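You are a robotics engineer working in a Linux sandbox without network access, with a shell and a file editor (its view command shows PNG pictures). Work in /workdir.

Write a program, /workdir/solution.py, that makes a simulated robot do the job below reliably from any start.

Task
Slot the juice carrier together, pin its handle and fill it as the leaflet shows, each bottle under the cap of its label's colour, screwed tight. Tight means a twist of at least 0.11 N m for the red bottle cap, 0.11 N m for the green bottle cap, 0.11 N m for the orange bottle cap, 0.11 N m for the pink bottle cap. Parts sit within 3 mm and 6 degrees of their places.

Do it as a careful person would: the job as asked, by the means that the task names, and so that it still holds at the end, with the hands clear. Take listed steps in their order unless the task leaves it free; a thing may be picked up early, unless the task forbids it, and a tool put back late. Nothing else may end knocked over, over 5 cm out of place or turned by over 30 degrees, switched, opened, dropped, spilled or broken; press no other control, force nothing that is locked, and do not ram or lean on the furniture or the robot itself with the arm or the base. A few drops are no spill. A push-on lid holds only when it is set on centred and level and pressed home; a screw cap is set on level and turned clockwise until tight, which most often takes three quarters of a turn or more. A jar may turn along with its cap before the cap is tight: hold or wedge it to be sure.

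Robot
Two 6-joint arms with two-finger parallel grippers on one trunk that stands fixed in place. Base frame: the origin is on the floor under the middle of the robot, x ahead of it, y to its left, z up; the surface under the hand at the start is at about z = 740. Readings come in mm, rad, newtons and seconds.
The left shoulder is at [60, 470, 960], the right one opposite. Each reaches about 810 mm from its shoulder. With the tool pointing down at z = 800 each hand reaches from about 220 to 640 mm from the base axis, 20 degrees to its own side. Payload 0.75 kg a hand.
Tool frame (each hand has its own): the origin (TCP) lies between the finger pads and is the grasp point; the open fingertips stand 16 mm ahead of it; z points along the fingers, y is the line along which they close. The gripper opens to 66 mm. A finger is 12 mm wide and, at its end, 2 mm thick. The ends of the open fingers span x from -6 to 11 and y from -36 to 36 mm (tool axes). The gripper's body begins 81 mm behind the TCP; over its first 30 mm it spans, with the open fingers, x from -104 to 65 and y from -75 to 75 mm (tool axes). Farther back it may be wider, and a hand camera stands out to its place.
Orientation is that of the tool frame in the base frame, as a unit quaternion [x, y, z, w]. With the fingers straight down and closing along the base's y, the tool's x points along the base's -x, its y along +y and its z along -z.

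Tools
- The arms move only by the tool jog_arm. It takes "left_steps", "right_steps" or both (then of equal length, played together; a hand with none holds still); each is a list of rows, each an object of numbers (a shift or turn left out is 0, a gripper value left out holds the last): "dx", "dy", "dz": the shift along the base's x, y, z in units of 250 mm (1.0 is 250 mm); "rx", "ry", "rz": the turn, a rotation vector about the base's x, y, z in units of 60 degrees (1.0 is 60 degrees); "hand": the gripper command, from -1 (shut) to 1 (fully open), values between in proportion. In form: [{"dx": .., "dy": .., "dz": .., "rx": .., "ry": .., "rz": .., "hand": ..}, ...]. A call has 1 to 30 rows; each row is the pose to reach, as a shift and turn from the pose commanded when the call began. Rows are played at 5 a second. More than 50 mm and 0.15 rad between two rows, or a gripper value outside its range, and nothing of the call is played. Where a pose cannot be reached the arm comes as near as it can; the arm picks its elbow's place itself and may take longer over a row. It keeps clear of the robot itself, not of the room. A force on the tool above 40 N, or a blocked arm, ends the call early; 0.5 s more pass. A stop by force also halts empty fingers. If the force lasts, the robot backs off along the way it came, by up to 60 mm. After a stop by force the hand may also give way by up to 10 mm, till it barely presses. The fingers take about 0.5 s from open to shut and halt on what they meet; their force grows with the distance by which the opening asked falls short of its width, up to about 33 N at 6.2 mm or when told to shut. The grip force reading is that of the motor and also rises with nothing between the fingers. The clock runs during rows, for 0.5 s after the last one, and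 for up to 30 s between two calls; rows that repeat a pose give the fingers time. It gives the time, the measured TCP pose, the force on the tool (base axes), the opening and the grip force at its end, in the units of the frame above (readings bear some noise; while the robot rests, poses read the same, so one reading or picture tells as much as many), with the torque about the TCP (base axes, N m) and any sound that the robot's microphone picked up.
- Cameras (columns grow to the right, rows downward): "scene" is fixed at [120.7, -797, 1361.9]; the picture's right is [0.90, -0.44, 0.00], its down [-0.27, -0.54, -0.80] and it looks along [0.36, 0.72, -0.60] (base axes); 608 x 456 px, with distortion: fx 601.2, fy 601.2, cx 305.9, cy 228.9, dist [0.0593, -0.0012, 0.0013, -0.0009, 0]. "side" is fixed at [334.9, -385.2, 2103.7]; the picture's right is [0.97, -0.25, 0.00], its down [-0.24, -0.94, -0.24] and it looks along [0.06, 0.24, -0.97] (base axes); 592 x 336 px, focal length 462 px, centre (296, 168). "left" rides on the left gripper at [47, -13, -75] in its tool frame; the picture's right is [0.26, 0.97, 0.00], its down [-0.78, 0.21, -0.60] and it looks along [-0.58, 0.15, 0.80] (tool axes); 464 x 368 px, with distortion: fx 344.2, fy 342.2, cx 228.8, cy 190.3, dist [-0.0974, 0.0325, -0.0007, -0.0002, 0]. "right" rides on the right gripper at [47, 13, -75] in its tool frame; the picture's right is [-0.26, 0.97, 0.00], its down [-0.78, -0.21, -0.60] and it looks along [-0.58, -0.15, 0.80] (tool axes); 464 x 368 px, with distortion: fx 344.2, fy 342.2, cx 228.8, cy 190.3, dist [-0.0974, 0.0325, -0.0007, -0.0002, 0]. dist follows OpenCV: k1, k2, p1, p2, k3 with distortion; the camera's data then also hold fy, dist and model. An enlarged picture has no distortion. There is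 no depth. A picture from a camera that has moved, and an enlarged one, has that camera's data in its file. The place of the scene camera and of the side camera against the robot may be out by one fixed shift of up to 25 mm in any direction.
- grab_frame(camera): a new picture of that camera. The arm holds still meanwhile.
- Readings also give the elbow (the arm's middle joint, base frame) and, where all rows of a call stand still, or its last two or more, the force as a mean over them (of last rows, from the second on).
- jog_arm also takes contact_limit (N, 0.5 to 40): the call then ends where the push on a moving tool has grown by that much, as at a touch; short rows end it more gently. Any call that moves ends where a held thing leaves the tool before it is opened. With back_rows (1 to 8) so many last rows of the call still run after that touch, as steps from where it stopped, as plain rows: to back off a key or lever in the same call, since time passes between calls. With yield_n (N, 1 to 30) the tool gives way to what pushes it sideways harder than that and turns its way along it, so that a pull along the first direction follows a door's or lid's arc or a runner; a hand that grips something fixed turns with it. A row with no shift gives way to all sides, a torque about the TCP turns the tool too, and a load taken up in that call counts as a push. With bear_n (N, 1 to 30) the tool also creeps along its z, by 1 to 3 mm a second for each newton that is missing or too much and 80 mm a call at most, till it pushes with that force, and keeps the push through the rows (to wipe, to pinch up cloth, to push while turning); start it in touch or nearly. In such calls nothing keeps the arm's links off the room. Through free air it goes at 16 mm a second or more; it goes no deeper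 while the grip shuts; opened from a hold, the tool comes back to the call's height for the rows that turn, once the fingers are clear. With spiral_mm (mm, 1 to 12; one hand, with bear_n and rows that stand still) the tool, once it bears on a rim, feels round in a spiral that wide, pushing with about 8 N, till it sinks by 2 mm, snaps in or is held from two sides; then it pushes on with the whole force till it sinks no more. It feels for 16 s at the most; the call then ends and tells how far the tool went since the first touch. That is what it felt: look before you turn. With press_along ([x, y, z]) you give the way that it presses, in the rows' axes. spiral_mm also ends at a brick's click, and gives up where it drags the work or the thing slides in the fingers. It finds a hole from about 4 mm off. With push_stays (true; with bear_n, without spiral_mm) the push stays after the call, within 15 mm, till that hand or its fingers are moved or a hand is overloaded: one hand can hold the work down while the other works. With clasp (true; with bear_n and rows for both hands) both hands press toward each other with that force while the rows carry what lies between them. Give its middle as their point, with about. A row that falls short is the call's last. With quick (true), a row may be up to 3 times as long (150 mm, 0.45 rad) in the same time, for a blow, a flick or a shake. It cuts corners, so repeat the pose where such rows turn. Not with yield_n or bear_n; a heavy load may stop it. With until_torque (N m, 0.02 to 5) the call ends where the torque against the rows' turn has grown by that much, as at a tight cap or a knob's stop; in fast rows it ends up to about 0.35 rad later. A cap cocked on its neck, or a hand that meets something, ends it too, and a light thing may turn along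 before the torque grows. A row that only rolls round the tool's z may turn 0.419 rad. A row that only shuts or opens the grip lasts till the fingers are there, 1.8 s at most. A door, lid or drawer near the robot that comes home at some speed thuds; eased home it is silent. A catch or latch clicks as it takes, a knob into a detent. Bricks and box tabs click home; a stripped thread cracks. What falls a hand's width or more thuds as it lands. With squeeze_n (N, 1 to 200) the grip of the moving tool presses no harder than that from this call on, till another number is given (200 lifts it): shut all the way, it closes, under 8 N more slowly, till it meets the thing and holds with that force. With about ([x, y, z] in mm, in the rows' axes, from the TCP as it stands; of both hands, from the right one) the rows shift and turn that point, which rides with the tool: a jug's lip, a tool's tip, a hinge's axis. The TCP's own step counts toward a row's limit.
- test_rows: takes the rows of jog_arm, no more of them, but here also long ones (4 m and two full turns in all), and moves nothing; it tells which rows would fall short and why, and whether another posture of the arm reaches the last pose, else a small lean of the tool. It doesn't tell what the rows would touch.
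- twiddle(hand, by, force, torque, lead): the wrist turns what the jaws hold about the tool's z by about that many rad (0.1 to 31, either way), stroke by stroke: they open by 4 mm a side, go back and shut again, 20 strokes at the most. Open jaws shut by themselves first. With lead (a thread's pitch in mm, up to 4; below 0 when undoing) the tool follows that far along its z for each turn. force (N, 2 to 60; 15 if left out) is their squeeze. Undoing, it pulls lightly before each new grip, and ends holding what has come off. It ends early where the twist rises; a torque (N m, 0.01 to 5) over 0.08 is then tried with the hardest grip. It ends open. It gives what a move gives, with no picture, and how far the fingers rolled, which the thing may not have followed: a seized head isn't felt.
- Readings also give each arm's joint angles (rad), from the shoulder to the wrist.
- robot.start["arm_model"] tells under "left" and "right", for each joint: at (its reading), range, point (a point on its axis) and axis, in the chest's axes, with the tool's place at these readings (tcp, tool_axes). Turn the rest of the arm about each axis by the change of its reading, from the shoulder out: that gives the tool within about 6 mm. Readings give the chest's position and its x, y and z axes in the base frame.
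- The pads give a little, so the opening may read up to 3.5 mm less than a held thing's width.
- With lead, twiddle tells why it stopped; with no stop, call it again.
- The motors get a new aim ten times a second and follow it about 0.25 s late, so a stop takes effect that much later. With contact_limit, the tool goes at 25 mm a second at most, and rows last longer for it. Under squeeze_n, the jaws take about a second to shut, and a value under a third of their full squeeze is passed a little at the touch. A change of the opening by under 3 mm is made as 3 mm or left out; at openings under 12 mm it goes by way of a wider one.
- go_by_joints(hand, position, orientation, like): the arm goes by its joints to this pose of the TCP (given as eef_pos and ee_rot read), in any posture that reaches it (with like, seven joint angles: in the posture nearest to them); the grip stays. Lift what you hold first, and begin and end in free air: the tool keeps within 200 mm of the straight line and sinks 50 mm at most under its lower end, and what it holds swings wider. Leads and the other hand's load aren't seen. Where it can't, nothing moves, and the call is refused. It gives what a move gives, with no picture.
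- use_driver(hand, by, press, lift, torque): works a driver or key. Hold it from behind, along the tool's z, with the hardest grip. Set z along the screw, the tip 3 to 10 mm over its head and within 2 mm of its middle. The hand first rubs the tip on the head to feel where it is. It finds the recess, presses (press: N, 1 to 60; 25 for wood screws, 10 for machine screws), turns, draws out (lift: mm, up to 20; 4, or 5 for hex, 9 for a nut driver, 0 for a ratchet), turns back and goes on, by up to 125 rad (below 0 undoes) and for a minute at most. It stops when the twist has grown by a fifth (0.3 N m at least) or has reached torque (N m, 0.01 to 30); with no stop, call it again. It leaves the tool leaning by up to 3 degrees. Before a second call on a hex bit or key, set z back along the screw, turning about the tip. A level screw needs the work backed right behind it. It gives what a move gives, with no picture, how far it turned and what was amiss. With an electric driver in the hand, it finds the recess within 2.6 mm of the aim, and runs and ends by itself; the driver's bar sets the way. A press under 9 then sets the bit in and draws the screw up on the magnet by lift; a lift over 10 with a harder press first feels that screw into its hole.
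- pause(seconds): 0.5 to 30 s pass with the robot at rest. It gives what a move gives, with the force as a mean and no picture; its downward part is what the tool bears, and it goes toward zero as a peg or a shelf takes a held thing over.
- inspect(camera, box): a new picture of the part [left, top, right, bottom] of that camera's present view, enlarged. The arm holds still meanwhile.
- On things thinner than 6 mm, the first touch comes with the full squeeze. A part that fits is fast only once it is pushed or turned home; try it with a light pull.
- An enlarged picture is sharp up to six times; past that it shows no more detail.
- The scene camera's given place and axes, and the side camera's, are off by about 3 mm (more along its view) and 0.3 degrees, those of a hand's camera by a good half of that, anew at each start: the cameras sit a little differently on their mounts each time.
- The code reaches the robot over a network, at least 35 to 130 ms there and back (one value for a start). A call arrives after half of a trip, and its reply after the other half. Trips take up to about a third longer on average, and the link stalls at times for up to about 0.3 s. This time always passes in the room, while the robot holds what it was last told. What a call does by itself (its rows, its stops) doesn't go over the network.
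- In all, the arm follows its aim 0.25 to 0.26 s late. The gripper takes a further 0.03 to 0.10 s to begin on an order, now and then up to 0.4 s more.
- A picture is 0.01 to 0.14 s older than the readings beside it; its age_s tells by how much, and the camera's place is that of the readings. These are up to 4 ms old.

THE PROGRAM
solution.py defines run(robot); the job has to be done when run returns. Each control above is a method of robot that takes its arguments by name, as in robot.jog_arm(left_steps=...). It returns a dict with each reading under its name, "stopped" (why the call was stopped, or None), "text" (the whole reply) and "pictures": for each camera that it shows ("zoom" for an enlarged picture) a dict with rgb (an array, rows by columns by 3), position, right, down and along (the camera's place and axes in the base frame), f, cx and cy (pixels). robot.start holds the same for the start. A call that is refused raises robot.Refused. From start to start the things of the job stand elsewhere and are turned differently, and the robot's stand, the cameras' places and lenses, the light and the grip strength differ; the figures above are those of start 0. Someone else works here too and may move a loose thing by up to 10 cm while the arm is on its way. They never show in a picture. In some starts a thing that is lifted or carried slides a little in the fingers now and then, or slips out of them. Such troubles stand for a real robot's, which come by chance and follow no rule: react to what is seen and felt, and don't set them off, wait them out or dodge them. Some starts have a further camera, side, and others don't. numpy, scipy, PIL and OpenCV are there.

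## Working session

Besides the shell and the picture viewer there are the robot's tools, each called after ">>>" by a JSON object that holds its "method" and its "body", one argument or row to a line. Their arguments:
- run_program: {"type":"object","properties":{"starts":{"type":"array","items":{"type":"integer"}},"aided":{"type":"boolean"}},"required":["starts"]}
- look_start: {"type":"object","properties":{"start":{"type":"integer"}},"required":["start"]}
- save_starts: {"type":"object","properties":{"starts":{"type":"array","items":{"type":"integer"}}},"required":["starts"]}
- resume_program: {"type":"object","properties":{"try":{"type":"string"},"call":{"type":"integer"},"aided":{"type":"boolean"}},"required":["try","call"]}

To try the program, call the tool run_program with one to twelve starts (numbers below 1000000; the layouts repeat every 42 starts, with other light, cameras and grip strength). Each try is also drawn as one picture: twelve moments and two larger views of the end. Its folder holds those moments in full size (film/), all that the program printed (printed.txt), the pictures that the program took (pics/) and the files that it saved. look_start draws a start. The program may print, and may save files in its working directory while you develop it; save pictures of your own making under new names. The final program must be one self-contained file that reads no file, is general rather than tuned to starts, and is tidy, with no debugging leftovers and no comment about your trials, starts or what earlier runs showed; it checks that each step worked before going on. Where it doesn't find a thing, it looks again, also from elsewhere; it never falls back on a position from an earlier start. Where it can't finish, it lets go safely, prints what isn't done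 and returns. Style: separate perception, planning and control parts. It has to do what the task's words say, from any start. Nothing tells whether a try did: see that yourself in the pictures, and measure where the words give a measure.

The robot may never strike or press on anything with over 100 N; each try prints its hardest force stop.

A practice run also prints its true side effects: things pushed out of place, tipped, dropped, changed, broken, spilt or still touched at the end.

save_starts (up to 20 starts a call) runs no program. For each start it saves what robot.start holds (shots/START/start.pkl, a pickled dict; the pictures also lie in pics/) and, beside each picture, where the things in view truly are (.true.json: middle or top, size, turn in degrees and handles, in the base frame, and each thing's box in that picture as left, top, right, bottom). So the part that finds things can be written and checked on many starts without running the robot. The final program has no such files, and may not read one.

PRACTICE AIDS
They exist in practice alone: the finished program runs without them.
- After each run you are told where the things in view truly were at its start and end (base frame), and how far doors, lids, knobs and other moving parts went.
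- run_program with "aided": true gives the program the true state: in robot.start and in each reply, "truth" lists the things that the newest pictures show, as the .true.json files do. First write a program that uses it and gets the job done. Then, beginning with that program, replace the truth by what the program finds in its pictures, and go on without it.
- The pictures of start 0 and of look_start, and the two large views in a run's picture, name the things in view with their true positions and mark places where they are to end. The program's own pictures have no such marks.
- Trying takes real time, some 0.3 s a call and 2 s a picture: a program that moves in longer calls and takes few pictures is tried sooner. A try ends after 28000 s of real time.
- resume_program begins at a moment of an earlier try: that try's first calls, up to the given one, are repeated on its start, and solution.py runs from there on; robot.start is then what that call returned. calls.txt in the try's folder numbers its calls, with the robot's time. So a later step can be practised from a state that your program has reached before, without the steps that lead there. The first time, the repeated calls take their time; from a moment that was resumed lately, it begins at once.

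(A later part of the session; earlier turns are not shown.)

```bash
cd /workdir && cat src/h_job.py
```

```text
from g_skills import *
# ======================================================================== the job

SURVEY = {'left': [(470, 330, .1, .25, 430), (590, 120, .45, .35, 450), (420, 20, .75, .2, 430), (270, 150, .9, 0, 400)],
          'right': [(400, 430, 0, .2, 430), (610, 320, .2, .35, 450), (560, 100, .5, .3, 450), (390, 60, .8, .15, 430),
                    (270, 220, .8, 0, 400)]}
STOCK = [(kind, colour) for kind in ROUND for colour in CELLS] + [('pin', None)] * 2
ATTEMPTS = 5


class Job(Worker):
    """The steps of the leaflet, each one checked."""

    def __init__(self, robot):
        super().__init__(robot)
        self.tours = 0

    def steps(self):
        """What is to be done, in order: (description, method, arguments)."""
        steps = [('finding the things', self.survey), ('bringing the floor within reach', self.prepare)]
        for k, (kind, place) in enumerate(BOARD_PLACES):
            steps.append((f'slotting in board {k + 1} ({kind})', self.fit_board, kind, place))
        for k, place in enumerate(PIN_PLACES):
            steps.append((f'bringing the hole for pin {k + 1} within reach', self.prepare))
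            steps.append((f'pushing pin {k + 1} home', self.fit_pin, place))
        steps.append(('bringing the cells within reach', self.prepare))
        steps += [(f'standing the {colour} bottle in its cell', self.fit_bottle, colour) for colour in CELLS]
        for colour in CELLS:
            steps += [(f'screwing the {colour} cap on', self.fit_cap, colour),
                      (f'tightening the {colour} cap', self.tighten_cap, colour)]
        steps += [(f'centring the {colour} bottle', self.centre_bottle, colour) for colour in CELLS]
        return steps + [('taking the hands away', self.retire)]

    def carry_out(self, step, *arguments):
        """Does a step, setting things right and beginning anew as long as it goes wrong."""
        trouble = None
        for attempt in range(ATTEMPTS):
            try:
                if trouble:
                    self.recover(trouble, attempt)
                return step(*arguments)
            except Trouble as error:
                note('TROUBLE', attempt, repr(error), DEV['n'], traceback.extract_tb(error.__traceback__)[-2][2:3], traceback.extract_tb(error.__traceback__)[-1][2:3])  #dbg
                trouble = error
        raise trouble

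    def recover(self, trouble, attempt):
        held = self.busy and self.busy.held
        self.get_clear(keep=held and held.kind in BOARDS and attempt % 3)
        if self.scene:
            self.relocate(self.scene.carrier)
            if isinstance(trouble, Missing) and trouble.thing is not self.scene.carrier:
                self.reclaim(trouble.thing)
            if isinstance(trouble, OutOfReach):
                self.get_clear()
                self.prepare(leave=True)

    def give_up(self):
        """Sets down what is in the hand and takes the hands away, as far as that can be done."""
        for _ in range(3):
            try:
                return self.get_clear()
            except Trouble as trouble:
                print(f'Could not get clear: {trouble}.')

    # -------------------------------------------------------------------- getting to know the scene

    def sight_floor(self, views):
        """Adds what some views show of the bare floor to the calibration; gives how many of them agree."""
        count = len(self.calibration.sightings)
        for view in views:
            fit = fit_floor(self.eyes.place(view), flat(*self.calibration.place))
            note('calib', view.camera, fit and fit.match)  #dbg
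            if fit:
                self.calibration.add(view, fit)
        misses = self.calibration.solve()[count:]
        note('misses', misses, self.calibration.place)  #dbg
        return np.sum(misses < 3)

    def calibrate(self, arm):
        """Looks at the floor from many sides, and reads those pictures again once the arm's errors are known."""
        views = []
        for view in self.tour(arm, plan_calibration(arm.chain, np.r_[self.calibration.place[:2], TABLE + DECK], 8)):
            self.sight_floor([view])
            views.append(view)
        for _ in range(4):
            self.calibration.forget(arm.side)
            agreeing = self.sight_floor(views)
            if agreeing == len(views):
                break
        if agreeing < 5:
            raise Trouble(f'the {arm.side} hand could not be calibrated')
        return views

    def tour(self, arm, postures):
        """Pictures from the hand's camera at each of the postures, the nearest one first."""
        postures = [q for q in postures if np.isfinite(q).all()]
        while postures:
            self.go(arm, postures.pop(np.argmin([np.abs(q - arm.q).max() for q in postures])))
            yield self.eyes.snap(arm.side)

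    def survey_postures(self, arm):
        """Postures that between them show all of the table, from other sides each time."""
        s, swerve = SIDES[arm.side], (0, .4, -.4, .2, -.2)[self.tours // 2 % 5]
        self.tours += 1
        return [arm.chain.solve(arm.chain.looking_at(np.array([x, -s * y, TABLE + 10]), (azimuth + swerve) * s,
                                                     tilt + abs(swerve) / 4, distance))
                for x, y, azimuth, tilt, distance in SURVEY[arm.side]]

    def survey(self):
        """Calibrates arms and cameras on the carrier's floor and finds all things."""
        self.calibration.reset()
        eyes = [view.given[:3, 3] for view in self.eyes.wide.values()]
        for arm in self.arms.values():
            arm.rest = plan_rest(arm.chain, eyes)
            arm.jump(arm.rest)
        views = self.eyes.overview()
        for arm in self.arms.values():
            views += self.tour(arm, self.survey_postures(arm))
        floor = find_floor(views)
        if floor is None:
            raise Trouble('the floor of the carrier is not to be seen')
        self.calibration.place = np.r_[floor[:2, 3], yaw_of(floor)]
        closer = self.calibrate(self.arms['right']) + self.calibrate(self.arms['left'])
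        self.retire()
        self.sight_floor(self.eyes.close_ups(apply(flat(*self.calibration.place), SHAPES['floor'].corners), margin=35))
        views = [self.eyes.place(view) for view in views if self.calibration.count(view.camera)]
        closer = [self.eyes.place(view) for view in closer]
        try:
            self.scene = self.take_stock(views, closer)
        except Trouble:
            for arm in self.arms.values():
                views += self.tour(arm, self.survey_postures(arm))
            self.scene = self.take_stock(views, closer)
        self.eyes.wide = {camera: view for camera, view in self.eyes.wide.items() if self.calibration.count(camera)}

    def take_stock(self, views, closer):
        things = [Thing('floor', flat(*self.calibration.place))]
        rack = find_rack(views + closer, solids(things))
        if not rack:
            raise Trouble('the rack of boards is not to be seen')
        things += rack
        things += filter(None, [find_leaflet(views, solids(things))])
        views = views + closer
        for kind, colour in STOCK:
            thing, sure = find_loose(views, kind, colour, solids(things))
            note('found', thing, sure, thing and thing.T[:2, 3])  #dbg
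            if sure < .3:
                raise Trouble(f'a {kind} is not to be seen')
            things.append(thing)
        label = label_side(views, things[0].T, solids(things))
        note('label', label)  #dbg
        if label < 0:
            things[0].T = things[0].T @ spin(Z * np.pi)
        front, left = find_table(views, things)
        things += find_strangers(views, things) + [Thing('stand', flat(0, 0))]
        dump(self, 'stock', views[:2], [Fit(t.shape, t.T, spread(0, 0)) for t in things], [])  #dbg
        return Scene(things, front, left)

    def searches(self, point):
        """More and more pictures of the table round a point, and at last of all of it, each with its area."""
        self.retire()
        point, others = np.r_[point[:2], TABLE + 10], self.obstacles(self.arms['right'])
        area, points = around(shift(point), 130), point + np.vstack([ring(r, 0) for r in (50, 110)])
        yield self.eyes.overview() + self.eyes.close_ups(points, margin=30), area
        sights = []
        for arm in sorted(self.arms.values(), key=lambda arm: np.linalg.norm(arm.chain.shoulder - point)) * 2:
            T = plan_view(arm.chain, point, points, 110, others, sights)
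            if T is not None:
                self.go(arm, arm.chain.solve(T))
                sights.append(unit(point - (T @ arm.chain.mount)[:3, 3]))
                yield [self.eyes.snap(arm.side)], area
        for arm in self.arms.values():
            yield list(self.tour(arm, self.survey_postures(arm))), WORK_AREA

    def relocate(self, thing):
        """Looks for a thing that is not where it was."""
        others, views = self.scene.solids([thing] + self.scene.cargo * (thing is self.scene.carrier)), []
        for more, area in self.searches(thing.T[:3, 3]):
            views += more
            if thing.loose:
                found, sure = find_loose(views, thing.kind, thing.colour, others, area)
                T = found.T if sure > .42 else None
            else:
                fit = locate(views, thing, others, (4.5, 16, 120) if thing is self.scene.carrier else (4.5, 16))
                T, sure = resting(thing, fit.T) if fit.match > MATCH[thing.kind] else None, fit.match
            dump(self, f'relocate {thing}', more[:3], [] if T is None else [Fit(thing.shape, T, spread(0, 0))], [thing.T], sure=sure)  #dbg
            if T is not None:
                self.scene.move(thing, T)
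                return
        raise Trouble(f'the {thing} is nowhere to be seen')

    def reclaim(self, thing):
        """Looks on the table for a thing that has gone missing; failing that it may be where it was bound for."""
        self.scene.unload(thing)
        thing.T = thing.home
        try:
            self.relocate(thing)
        except Trouble:
            if thing.bound_for is None:
                raise
            thing.T = self.scene.carrier.T @ thing.bound_for
            self.scene.load(thing)

    def refresh(self):
        """Makes sure by the fixed cameras that the loose things still stand where they stood."""
        views = self.eyes.overview()
        for thing in self.scene.loose([arm.held for arm in self.arms.values()]):
            others = self.scene.solids([thing])
            clear = [view for view in views if view.sees(thing.points(), others).mean() > .85]
            if clear and colour_at(clear, thing, thing.T, others) < .15:
                note('moved?', thing, [v.camera for v in clear])  #dbg
                self.relocate(thing)

    # -------------------------------------------------------------------- moving things

    def park(self, thing, takers=tuple(SIDES), keep_out=None, sweeps=(), grip=None, depth=0):
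        """Sets a loose thing aside, where one of the takers can fetch it."""
        def berth():
            found = plan_parking(self.scene, self.chains, thing, takers, keep_out, sweeps, grip)
            if not found:
                raise OutOfReach(f'there is no room to set the {thing} down')
            return found

        keep_out = keep_out or Thing('carrier', self.scene.carrier.T).hulls()
        self.let_go(self.transfer(thing, berth, None, keep_out, depth + 1))

    def make_way(self, sweeps, but, keep_out=None, depth=0):
        """Sets aside one loose thing that is in the hand's way; tells whether there was any."""
        blockers = in_the_way(sweeps, self.scene.loose(but))
        if blockers:
            keep_out = keep_out or Thing('carrier', self.scene.carrier.T).hulls()
            self.park(blockers[0], keep_out=keep_out, sweeps=sweeps, depth=depth)
        return bool(blockers)

    def transfer(self, thing, berth_of, host, keep_out=None, depth=0):
        """Brings a thing to its berth, clearing the way or changing hands if need be; gives the arm that holds it."""
        arm = self.busy_with(thing)
        if arm:
            berth = berth_of()
            plan = plan_transfer(self.scene, {arm.side: arm.chain}, thing, berth, inv(arm.in_hand))
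            if plan:
                self.put(plan, berth, host)
                return arm
            self.put_back(arm)
        for _ in range(7):
            berth = berth_of()
            plan = plan_transfer(self.scene, self.chains, thing, berth)
            note('plan', thing, plan and (plan.side, plan.cost, lean_of(plan.grip @ DOWN) / DEG, plan.opening, plan.short, in_the_way(plan.sweeps, self.scene.loose([thing]))))  #dbg
            if plan is None:
                takers = takers_of(self.scene, self.chains, thing, berth)
                if not (takers and thing.loose) or depth:
                    raise OutOfReach(f'the place for the {thing} is out of reach')
                self.park(thing, takers, grip=berth.grips and berth.grips[0][0])
            elif depth > 1 or not self.make_way(plan.sweeps, [thing], keep_out, depth):
                thing.home, thing.bound_for = thing.T, host and inv(self.scene.carrier.T) @ plan.goal @ plan.turn
                if self.take(thing, plan):
                    self.put(plan, berth, host)
                    return self.arms[plan.side]
                self.relocate(thing)
        raise Trouble(f'no way was found to move the {thing}')

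    def reach(self, paths, widths, costs, but):
        """Chooses among ways to work at the carrier and clears the chosen one; gives the arm and the choice."""
        for _ in range(5):
            plan = plan_reach(self.scene, self.chains, paths, widths, costs, but)
            note('reach', plan and plan[:3])  #dbg
            if plan is None:
                break
            if not self.make_way(plan.sweeps, but):
                return self.arms[plan.side], plan.choice
        raise OutOfReach(f'the {but[0]} cannot be reached')

    def clear_site(self, site, keep_out=()):
        """Sets aside, as far as there is room, the things that the carrier would shut in at a site."""
        for thing in trapped(self.scene, self.chains, site):
            note('trapped', thing)  #dbg
            try:
                self.park(thing, keep_out=Thing('carrier', site).hulls() + list(keep_out))
            except OutOfReach:
                continue

    def move_carrier(self, site, jobs, margin):
        """Slides the carrier to a site, near enough for some jobs; tells whether there was a way."""
        scene, cleared, near = self.scene, False, (8, 5)
        for _ in range(10):
            here = scene.carrier.T
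            within = all(np.isfinite(job_cost(scene, self.chains, here[None], job)) for job in jobs)
            if alike(site, here, *near) and within:
                self.clear_site(here)
                return True
            plan = None if alike(site, here, 2, 1) else plan_drag(scene, self.chains, site, margin)
            note('drag plan', plan and (plan.side, plan.cost, len(plan.sites), plan.blockers))  #dbg
            if plan is None:
                break
            swept = [hull.moved(T) for T in plan.sites[::3] for hull in footprint(12)]
            if plan.blockers:
                self.park(plan.blockers[0], keep_out=swept + Thing('carrier', site).hulls(), sweeps=plan.sweeps)
            elif not cleared:
                self.clear_site(site, swept)
                cleared = True
            elif not self.drag(plan):
                self.relocate(scene.carrier)
            elif alike(site, plan.sites[-1], 2, 1):
                near = (20, 8)
        return False

    # -------------------------------------------------------------------- the steps of the leaflet

    def prepare(self, leave=False):
        """Brings the carrier to where the coming steps are within reach, if that is worth it or must be."""
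        self.refresh()
        now, *later = jobs_ahead(self.scene, self.chains)
        margin = 45 if self.scene.all('handle') else 25
        for site in rank_sites(self.scene, self.chains, now, later, margin, leave):
            note('site', site[:2, 3], yaw_of(site) / DEG, 'from', self.scene.carrier.T[:2, 3], yaw_of(self.scene.carrier.T) / DEG)  #dbg
            try:
                if self.move_carrier(site, now, margin):
                    return
            except OutOfReach:
                continue
        raise Trouble('the carrier cannot be brought within reach')

    def bring(self, part, host, place):
        """Takes a part to its place against a host, unless it is in the carrier already."""
        if part not in self.scene.cargo:
            if not self.busy_with(part):
                self.refresh()
            arm = self.transfer(part, lambda: berth_for(part.kind, host.T, place), host)
            self.scene.load(part)
            self.let_go(arm)

    def misfit(self, part, place):
        """Looks at a part in the carrier; gives its twist from its place."""
        if not self.busy:
            self.watch(part)
        at = self.seating(self.busy, part)[1]
        off = min((untwist(inv(place @ turn) @ at) for turn in likenesses(part.kind)), key=lambda x: abs(x[5]))
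        note('MISFIT', part, off)  #dbg
        return off

    def watch(self, thing):
        """Brings a hand's camera to where it sees a thing."""
        points = thing.points()
        for arm in sorted(self.arms.values(), key=lambda arm: np.linalg.norm(arm.chain.shoulder - points[0])):
            T = plan_view(arm.chain, points.mean(0), points, 50, self.scene.solids([thing]))
            if T is not None:
                return self.go(arm, arm.chain.solve(T))
        raise Trouble(f'there is no view of the {thing}')

    def fit_board(self, kind, place):
        board = self.scene.first(kind)
        self.bring(board, self.scene.carrier, place)
        for _ in range(4):
            off = self.misfit(board, place)
            if np.linalg.norm(off[:3]) < 2.2 and np.linalg.norm(off[3:]) < 3.5 * DEG:
                return self.scene.build_in(board, place)
            paths, costs = tap_paths(board)
            arm, choice = self.reach(paths, (0, 0, 0), costs, [board])
            self.tap(arm, paths[choice])
        raise Trouble(f'the {kind} board does not sit in its place')

    def fit_pin(self, place):
        scene = self.scene
        berth = berth_for('pin', scene.carrier.T, place)

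        def cost(pin):
            plan = pin.loose and plan_transfer(scene, self.chains, pin, berth)
            return plan.cost if plan else np.inf if pin.loose else -1

        pin, above = min(scene.all('pin'), key=cost), 3.7
        self.bring(pin, scene.carrier, place)
        for _ in range(5):
            off = self.misfit(pin, place)
            if off[0] < -1.8:
                paths, widths, costs = squeeze_paths(place)
                arm, choice = self.reach(scene.carrier.T @ paths, widths, costs, [pin])
                above = self.squeeze(arm, pin, place, choice, above)
            elif abs(off[3]) > 4 * DEG:
                paths, widths, costs = square_paths(place)
                arm, choice = self.reach(scene.carrier.T @ paths, widths, costs, [pin])
                self.roll(arm, pin, place, paths[choice])
            else:
                return scene.build_in(pin, place)
        raise Trouble('the pin does not sit in its place')

    def fit_bottle(self, colour):
        bottle = self.scene.first('bottle', colour)
        self.bring(bottle, self.scene.carrier, CELLS[colour])
        off = self.misfit(bottle, CELLS[colour])
        if np.abs(off[:2]).max() > 6 or abs(off[2]) > 3:
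            raise Trouble(f'the {bottle} does not stand in its cell')
        bottle.T = self.scene.carrier.T @ CELLS[colour] @ shift(*off[:2], 0)

    def view_cap(self, colour, down=False):
        """Looks at a cap, which may be known to be screwed down, from where it can be turned.

        Gives the arm and the plan for that, and the poses of the cell and of the cap as this arm sees them.
        """
        bottle, cap = self.scene.first('bottle', colour), self.scene.first('cap', colour)
        if down:
            cap.T = bottle.T @ shift(0, 0, CAP_DOWN)
        plan = plan_strokes(self.scene, self.chains, bottle, cap)
        if plan is None:
            raise OutOfReach(f'the {cap} cannot be turned')
        arm = self.arms[plan.side]
        above = flat(*cap.T[:2, 3], plan.start - plan.sweep / 2, cap.T[2, 3]) @ plan.rim @ shift(0, 0, -APPROACH)
        self.hover(arm, above, RIM_OPENING + 3)
        carrier, at = self.seating(arm, cap, down)
        bottle.T[:2, 3] = cap.T[:2, 3]
        DEV['colour'] = colour  #dbg
        note('cap at', at[:3, 3] - CELLS[colour][:3, 3] - Z * CAP_DOWN, lean_of(at) / DEG, 'strokes', plan.side, plan.cost, lean_of(plan.rim @ DOWN) / DEG, plan.sweep / DEG)  #dbg
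        spy_cap(self, arm, 'view')  #dbg
        return arm, plan, carrier @ CELLS[colour], carrier @ at

    def fit_cap(self, colour):
        cap = self.scene.first('cap', colour)
        self.bring(cap, self.scene.first('bottle', colour), shift(0, 0, CAP_SET))
        arm, plan, cell, seen = self.view_cap(colour)
        self.run_down(arm, plan, seen[:3, 3], RUN_DOWN)
        arm, plan, cell, seen = self.view_cap(colour)
        if (inv(cell) @ seen)[2, 3] > CAP_DOWN + 2.3 or lean_of(seen) > 8 * DEG:
            raise Trouble(f'the {cap} does not screw down')

    def tighten_cap(self, colour):
        """Stands the bottle in the outer corner of its cell, which keeps it from tipping, and wrings its cap."""
        bottle, cap = self.scene.first('bottle', colour), self.scene.first('cap', colour)
        arm, plan, cell, seen = self.view_cap(colour, down=True)
        outward = self.scene.carrier.T[:3, :3] @ (np.sign(CELLS[colour][:3, 3]) * [1, 1, 0])
        corner = cell[:3, 3] + 3.5 * outward
        self.nudge(arm, plan, seen[:3, 3], corner)
        cap.T[:2, 3] = bottle.T[:2, 3] = corner[:2]
        self.tighten(arm, plan, bottle, cap, unit(outward))

    def centre_bottle(self, colour):
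        for tolerance in (1.2, 1.4, 1.7, 2.0, 2.0):
            arm, plan, cell, seen = self.view_cap(colour, down=True)
            if np.linalg.norm((seen - cell)[:2, 3]) < tolerance:
                return
            self.nudge(arm, plan, seen[:3, 3], cell[:3, 3])
            self.scene.first('bottle', colour).T[:2, 3] = cell[:2, 3]
        raise Trouble(f'the {colour} bottle does not stand in the middle of its cell')


def run(robot):
    job = Job(robot)
    steps, undone = job.steps(), []
    for k, (description, step, *arguments) in enumerate(steps):
        try:
            job.carry_out(step, *arguments)
        except Trouble as trouble:
            print(f'Gave up {description}: {trouble}.')
            job.give_up()
            if step not in (job.tighten_cap, job.centre_bottle):
                undone += [description for description, *_ in steps[k:]]
                break
            undone.append(description)
    print(f'Not done: {", ".join(undone)}.' if undone else 'The carrier is built, pinned, filled and capped.')
```

>>> {"method": "run_program", "body": {
  "starts": [1,28,31,2,3,5],
  "aided": true
}}

```text
start 1: the program ran to its end; ended at 3505 s after 2473 calls; force stops 1, the hardest at 40 N; side effects: none; picture: runs/031_start1/film.png
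truly, at the start (base frame, mm): carrier floor middle [565.0, 24.0, 762.0], turned 175.0 degrees; cross board middle [441.0, 222.0, 775.0], turned -88.0 degrees; cross board middle [475.0, 223.0, 775.0], turned -88.0 degrees; cross board middle [509.0, 224.0, 775.0], turned -88.0 degrees; side board middle [543.0, 225.0, 770.0], turned -88.0 degrees; side board middle [577.0, 227.0, 770.0], turned -88.0 degrees; handle board middle [611.0, 228.0, 814.0], turned -88.0 degrees; locking pin middle [357.0, 299.0, 748.0], turned -111.0 degrees; locking pin middle [309.0, 201.0, 748.0], turned 138.0 degrees; pomegranate juice bottle middle [485.0, -231.0, 788.0], turned 14.0 degrees; apple juice bottle middle [616.0, -128.0, 788.0], turned -133.0 degrees; orange juice bottle middle [439.0, -137.0, 788.0], turned 79.0 degrees; raspberry juice bottle middle [306.0, 40.0, 788.0], turned -117.0 degrees; red bottle cap middle [324.0, -164.0, 747.0], turned -6.0 degrees; green bottle cap middle [385.0, 4.0, 747.0], turned 106.0 degrees; orange bottle cap middle [666.0, -252.0, 747.0], turned 138.0 degrees
truly, at the end (base frame, mm): carrier floor middle [393.0, -2.0, 762.0], turned -177.0 degrees; cross board middle [444.0, 1.0, 778.0], turned -87.0 degrees; cross board middle [392.0, -1.0, 778.0], turned -87.0 degrees; cross board middle [340.0, -4.0, 778.0], turned -87.0 degrees; side board middle [389.0, 51.0, 782.0], turned 3.0 degrees; side board middle [395.0, -54.0, 782.0], turned 3.0 degrees; handle board middle [392.0, -2.0, 826.0], turned 3.0 degrees; locking pin middle [308.0, 4.0, 771.0], turned -177.0 degrees; locking pin middle [476.0, 12.0, 771.0], turned -177.0 degrees; pomegranate juice bottle middle [416.0, 26.0, 805.0], turned -59.0 degrees; apple juice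 bottle middle [366.0, 22.0, 805.0], turned 131.0 degrees; orange juice bottle middle [420.0, -26.0, 805.0], turned 1.0 degrees; raspberry juice bottle middle [369.0, -29.0, 805.0], turned 158.0 degrees; red bottle cap middle [416.0, 26.0, 848.0], turned -97.0 degrees; green bottle cap middle [366.0, 22.0, 848.0], turned -150.0 degrees; orange bottle cap middle [420.0, -26.0, 849.0], turned -65.0 degrees
== end call 2473 t 3505.3 real 3422

start 28: the program ran to its end; ended at 2809 s after 1966 calls; force stops 0; side effects: none; picture: runs/031_start28/film.png
truly, at the start (base frame, mm): carrier floor middle [434.0, 49.0, 762.0], turned 9.0 degrees; cross board middle [284.0, 298.0, 775.0], turned -93.0 degrees; cross board middle [318.0, 296.0, 775.0], turned -93.0 degrees; cross board middle [352.0, 295.0, 775.0], turned -93.0 degrees; side board middle [386.0, 293.0, 770.0], turned -93.0 degrees; side board middle [420.0, 292.0, 770.0], turned -93.0 degrees; handle board middle [454.0, 290.0, 814.0], turned -93.0 degrees; locking pin middle [234.0, 115.0, 748.0], turned 108.0 degrees; locking pin middle [555.0, 178.0, 748.0], turned 3.0 degrees; pomegranate juice bottle middle [387.0, -252.0, 788.0], turned 173.0 degrees; apple juice bottle middle [205.0, -118.0, 788.0], turned -106.0 degrees; orange juice bottle middle [458.0, -75.0, 788.0], turned -9.0 degrees; raspberry juice bottle middle [642.0, -140.0, 788.0], turned 143.0 degrees; red bottle cap middle [353.0, -117.0, 747.0], turned -91.0 degrees; green bottle cap middle [302.0, -188.0, 747.0], turned 83.0 degrees; orange bottle cap middle [567.0, -115.0, 747.0], turned -170.0 degrees
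truly, at the end (base frame, mm): carrier floor middle [442.0, -184.0, 762.0], turned 22.0 degrees; cross board middle [394.0, -203.0, 778.0], turned 112.0 degrees; cross board middle [442.0, -184.0, 778.0], turned 112.0 degrees; cross board middle [490.0, -165.0, 778.0], turned 112.0 degrees; side board middle [461.0, -233.0, 782.0], turned 22.0 degrees; side board middle [423.0, -136.0, 782.0], turned -158.0 degrees; handle board middle [442.0, -184.0, 826.0], turned 22.0 degrees; locking pin middle [367.0, -224.0, 771.0], turned 24.0 degrees; locking pin middle [523.0, -162.0, 771.0], turned 23.0 degrees; pomegranate juice bottle middle [426.0, -217.0, 805.0], turned 16.0 degrees; apple juice bottle middle [476.0, -199.0, 805.0], turned 44.0 degrees; orange juice bottle middle [408.0, -169.0, 805.0], turned 58.0 degrees; raspberry juice bottle middle [455.0, -152.0, 805.0], turned -77.0 degrees; red bottle cap middle [426.0, -217.0, 849.0], turned 118.0 degrees; green bottle cap middle [476.0, -199.0, 849.0], turned -142.0 degrees; orange bottle cap middle [408.0, -169.0, 848.0], turned 55.0 degrees
== end call 1966 t 2809.0 real 2696

start 31: the program ran to its end; ended at 2668 s after 1939 calls; force stops 2, the hardest at 41 N; side effects: none; picture: runs/031_start31/film.png
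truly, at the start (base frame, mm): carrier floor middle [483.0, -97.0, 762.0], turned -93.0 degrees; cross board middle [343.0, 142.0, 775.0], turned -90.0 degrees; cross board middle [377.0, 143.0, 775.0], turned -90.0 degrees; cross board middle [411.0, 143.0, 775.0], turned -90.0 degrees; side board middle [445.0, 143.0, 770.0], turned -90.0 degrees; side board middle [479.0, 143.0, 770.0], turned -90.0 degrees; handle board middle [513.0, 143.0, 814.0], turned -90.0 degrees; locking pin middle [351.0, -177.0, 748.0], turned -25.0 degrees; locking pin middle [483.0, -240.0, 748.0], turned 118.0 degrees; pomegranate juice bottle middle [532.0, -314.0, 788.0], turned -89.0 degrees; apple juice bottle middle [755.0, -352.0, 788.0], turned 60.0 degrees; orange juice bottle middle [363.0, -379.0, 788.0], turned -64.0 degrees; raspberry juice bottle middle [431.0, -359.0, 788.0], turned -42.0 degrees; red bottle cap middle [696.0, -322.0, 747.0], turned 13.0 degrees; green bottle cap middle [387.0, -276.0, 747.0], turned -78.0 degrees; orange bottle cap middle [618.0, -367.0, 747.0], turned -86.0 degrees
truly, at the end (base frame, mm): carrier floor middle [347.0, -133.0, 762.0], turned -95.0 degrees; cross board middle [351.0, -81.0, 778.0], turned -5.0 degrees; cross board middle [347.0, -133.0, 778.0], turned 175.0 degrees; cross board middle [342.0, -184.0, 778.0], turned 175.0 degrees; side board middle [295.0, -128.0, 782.0], turned -95.0 degrees; side board middle [398.0, -137.0, 782.0], turned -95.0 degrees; handle board middle [347.0, -132.0, 826.0], turned -95.0 degrees; locking pin middle [345.0, -48.0, 771.0], turned -96.0 degrees; locking pin middle [329.0, -216.0, 771.0], turned -97.0 degrees; pomegranate juice bottle middle [324.0, -104.0, 805.0], turned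 83.0 degrees; apple juice bottle middle [321.0, -156.0, 805.0], turned -104.0 degrees; orange juice bottle middle [374.0, -111.0, 805.0], turned 66.0 degrees; raspberry juice bottle middle [370.0, -161.0, 805.0], turned 121.0 degrees; red bottle cap middle [324.0, -104.0, 848.0], turned 26.0 degrees; green bottle cap middle [321.0, -156.0, 848.0], turned 73.0 degrees; orange bottle cap middle [374.0, -111.0, 849.0], turned 141.0 degrees
== end call 1939 t 2667.8 real 2614

start 2: the program ran to its end; ended at 836 s after 614 calls; force stops 0; side effects: none; picture: runs/031_start2/film.png
truly, at the start (base frame, mm): carrier floor middle [473.0, 105.0, 762.0], turned -94.0 degrees; cross board middle [387.0, 330.0, 775.0], turned -90.0 degrees; cross board middle [421.0, 330.0, 775.0], turned -90.0 degrees; cross board middle [455.0, 330.0, 775.0], turned -90.0 degrees; side board middle [489.0, 331.0, 770.0], turned -90.0 degrees; side board middle [523.0, 331.0, 770.0], turned -90.0 degrees; handle board middle [557.0, 331.0, 814.0], turned -90.0 degrees; locking pin middle [595.0, -4.0, 748.0], turned 136.0 degrees; locking pin middle [348.0, 163.0, 748.0], turned 131.0 degrees; pomegranate juice bottle middle [415.0, -91.0, 788.0], turned -172.0 degrees; apple juice bottle middle [542.0, -178.0, 788.0], turned -66.0 degrees; orange juice bottle middle [418.0, -173.0, 788.0], turned 43.0 degrees; raspberry juice bottle middle [620.0, -186.0, 788.0], turned 113.0 degrees; red bottle cap middle [579.0, -108.0, 747.0], turned -177.0 degrees; green bottle cap middle [627.0, 126.0, 747.0], turned 83.0 degrees; orange bottle cap middle [337.0, 29.0, 747.0], turned 83.0 degrees
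truly, at the end (base frame, mm): carrier floor middle [489.0, 60.0, 762.0], turned -139.0 degrees; cross board middle [528.0, 93.0, 778.0], turned 131.0 degrees; cross board middle [488.0, 59.0, 778.0], turned 131.0 degrees; cross board middle [449.0, 26.0, 778.0], turned 131.0 degrees; side board middle [454.0, 99.0, 782.0], turned -139.0 degrees; side board middle [522.0, 20.0, 782.0], turned -139.0 degrees; handle board middle [488.0, 60.0, 826.0], turned -139.0 degrees; locking pin middle [595.0, -4.0, 748.0], turned 136.0 degrees; locking pin middle [546.0, 122.0, 771.0], turned -140.0 degrees; pomegranate juice bottle middle [415.0, -91.0, 788.0], turned -172.0 degrees; apple juice bottle middle [542.0, -178.0, 788.0], turned -66.0 degrees; orange juice bottle middle [418.0, -173.0, 788.0], turned 43.0 degrees; raspberry juice bottle middle [620.0, -186.0, 788.0], turned 113.0 degrees; red bottle cap middle [579.0, -108.0, 747.0], turned -177.0 degrees; green bottle cap middle [627.0, 126.0, 747.0], turned 83.0 degrees; orange bottle cap middle [337.0, 29.0, 747.0], turned 83.0 degrees
FAILED pushing pin 2 home <run_path>.OutOfReach: there is no room to set the pin down
== end call 614 t 834.8 real 877

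start 3: the program ran to its end; ended at 1248 s after 996 calls; force stops 0; side effects: none; picture: runs/031_start3/film.png
truly, at the start (base frame, mm): carrier floor middle [541.0, 28.0, 762.0], turned -83.0 degrees; cross board middle [414.0, 279.0, 775.0], turned -91.0 degrees; cross board middle [448.0, 278.0, 775.0], turned -91.0 degrees; cross board middle [482.0, 278.0, 775.0], turned -91.0 degrees; side board middle [516.0, 278.0, 770.0], turned -91.0 degrees; side board middle [550.0, 277.0, 770.0], turned -91.0 degrees; handle board middle [584.0, 277.0, 814.0], turned -91.0 degrees; locking pin middle [416.0, -101.0, 748.0], turned -43.0 degrees; locking pin middle [362.0, 232.0, 748.0], turned -134.0 degrees; pomegranate juice bottle middle [613.0, -139.0, 788.0], turned -2.0 degrees; apple juice bottle middle [672.0, -13.0, 788.0], turned 129.0 degrees; orange juice bottle middle [610.0, -223.0, 788.0], turned -168.0 degrees; raspberry juice bottle middle [412.0, 97.0, 788.0], turned -12.0 degrees; red bottle cap middle [676.0, -93.0, 747.0], turned -93.0 degrees; green bottle cap middle [488.0, -193.0, 747.0], turned 161.0 degrees; orange bottle cap middle [549.0, -140.0, 747.0], turned -140.0 degrees
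truly, at the end (base frame, mm): carrier floor middle [430.0, -15.0, 762.0], turned 8.0 degrees; cross board middle [378.0, -23.0, 778.0], turned 98.0 degrees; cross board middle [429.0, -15.0, 778.0], turned 98.0 degrees; cross board middle [481.0, -8.0, 778.0], turned 98.0 degrees; side board middle [437.0, -67.0, 782.0], turned 8.0 degrees; side board middle [422.0, 36.0, 782.0], turned 8.0 degrees; handle board middle [430.0, -15.0, 826.0], turned 8.0 degrees; locking pin middle [514.0, -12.0, 771.0], turned 8.0 degrees; locking pin middle [348.0, -38.0, 771.0], turned 7.0 degrees; pomegranate juice bottle middle [406.0, -45.0, 805.0], turned 65.0 degrees; apple juice bottle middle [672.0, -13.0, 788.0], turned 129.0 degrees; orange juice bottle middle [400.0, 8.0, 805.0], turned -70.0 degrees; raspberry juice bottle middle [452.0, 14.0, 805.0], turned -25.0 degrees; red bottle cap middle [676.0, -93.0, 747.0], turned -93.0 degrees; green bottle cap middle [488.0, -193.0, 747.0], turned 161.0 degrees; orange bottle cap middle [549.0, -140.0, 747.0], turned -140.0 degrees
FAILED standing the green bottle in its cell <run_path>.OutOfReach: there is no room to set the green bottle down
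== end call 996 t 1247.0 real 1213

start 5: the program ran to its end; ended at 2504 s after 1703 calls; force stops 0; side effects: none; picture: runs/031_start5/film.png
truly, at the start (base frame, mm): carrier floor middle [449.0, -52.0, 762.0], turned -91.0 degrees; cross board middle [341.0, 178.0, 775.0], turned -91.0 degrees; cross board middle [375.0, 177.0, 775.0], turned -91.0 degrees; cross board middle [409.0, 177.0, 775.0], turned -91.0 degrees; side board middle [443.0, 176.0, 770.0], turned -91.0 degrees; side board middle [477.0, 176.0, 770.0], turned -91.0 degrees; handle board middle [511.0, 175.0, 814.0], turned -91.0 degrees; locking pin middle [272.0, 215.0, 748.0], turned -38.0 degrees; locking pin middle [545.0, -207.0, 748.0], turned 155.0 degrees; pomegranate juice bottle middle [587.0, -326.0, 788.0], turned 72.0 degrees; apple juice bottle middle [317.0, -128.0, 788.0], turned 104.0 degrees; orange juice bottle middle [597.0, -75.0, 788.0], turned 141.0 degrees; raspberry juice bottle middle [291.0, -378.0, 788.0], turned 118.0 degrees; red bottle cap middle [486.0, -221.0, 747.0], turned -133.0 degrees; green bottle cap middle [354.0, -232.0, 747.0], turned -165.0 degrees; orange bottle cap middle [258.0, -109.0, 747.0], turned -170.0 degrees
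truly, at the end (base frame, mm): carrier floor middle [378.0, -98.0, 762.0], turned -118.0 degrees; cross board middle [402.0, -52.0, 778.0], turned 152.0 degrees; cross board middle [378.0, -98.0, 778.0], turned -28.0 degrees; cross board middle [354.0, -144.0, 778.0], turned -28.0 degrees; side board middle [332.0, -74.0, 782.0], turned 62.0 degrees; side board middle [424.0, -122.0, 782.0], turned 62.0 degrees; handle board middle [378.0, -98.0, 826.0], turned 62.0 degrees; locking pin middle [408.0, -19.0, 771.0], turned -115.0 degrees; locking pin middle [331.0, -168.0, 771.0], turned -115.0 degrees; pomegranate juice bottle middle [369.0, -64.0, 805.0], turned -137.0 degrees; apple juice bottle middle [343.0, -109.0, 805.0], turned 177.0 degrees; orange juice bottle middle [414.0, -87.0, 805.0], turned 84.0 degrees; raspberry juice bottle middle [388.0, -132.0, 805.0], turned -45.0 degrees; red bottle cap middle [369.0, -64.0, 849.0], turned 136.0 degrees; green bottle cap middle [343.0, -109.0, 848.0], turned 133.0 degrees; orange bottle cap middle [414.0, -87.0, 849.0], turned 31.0 degrees
== end call 1703 t 2503.8 real 2487
```

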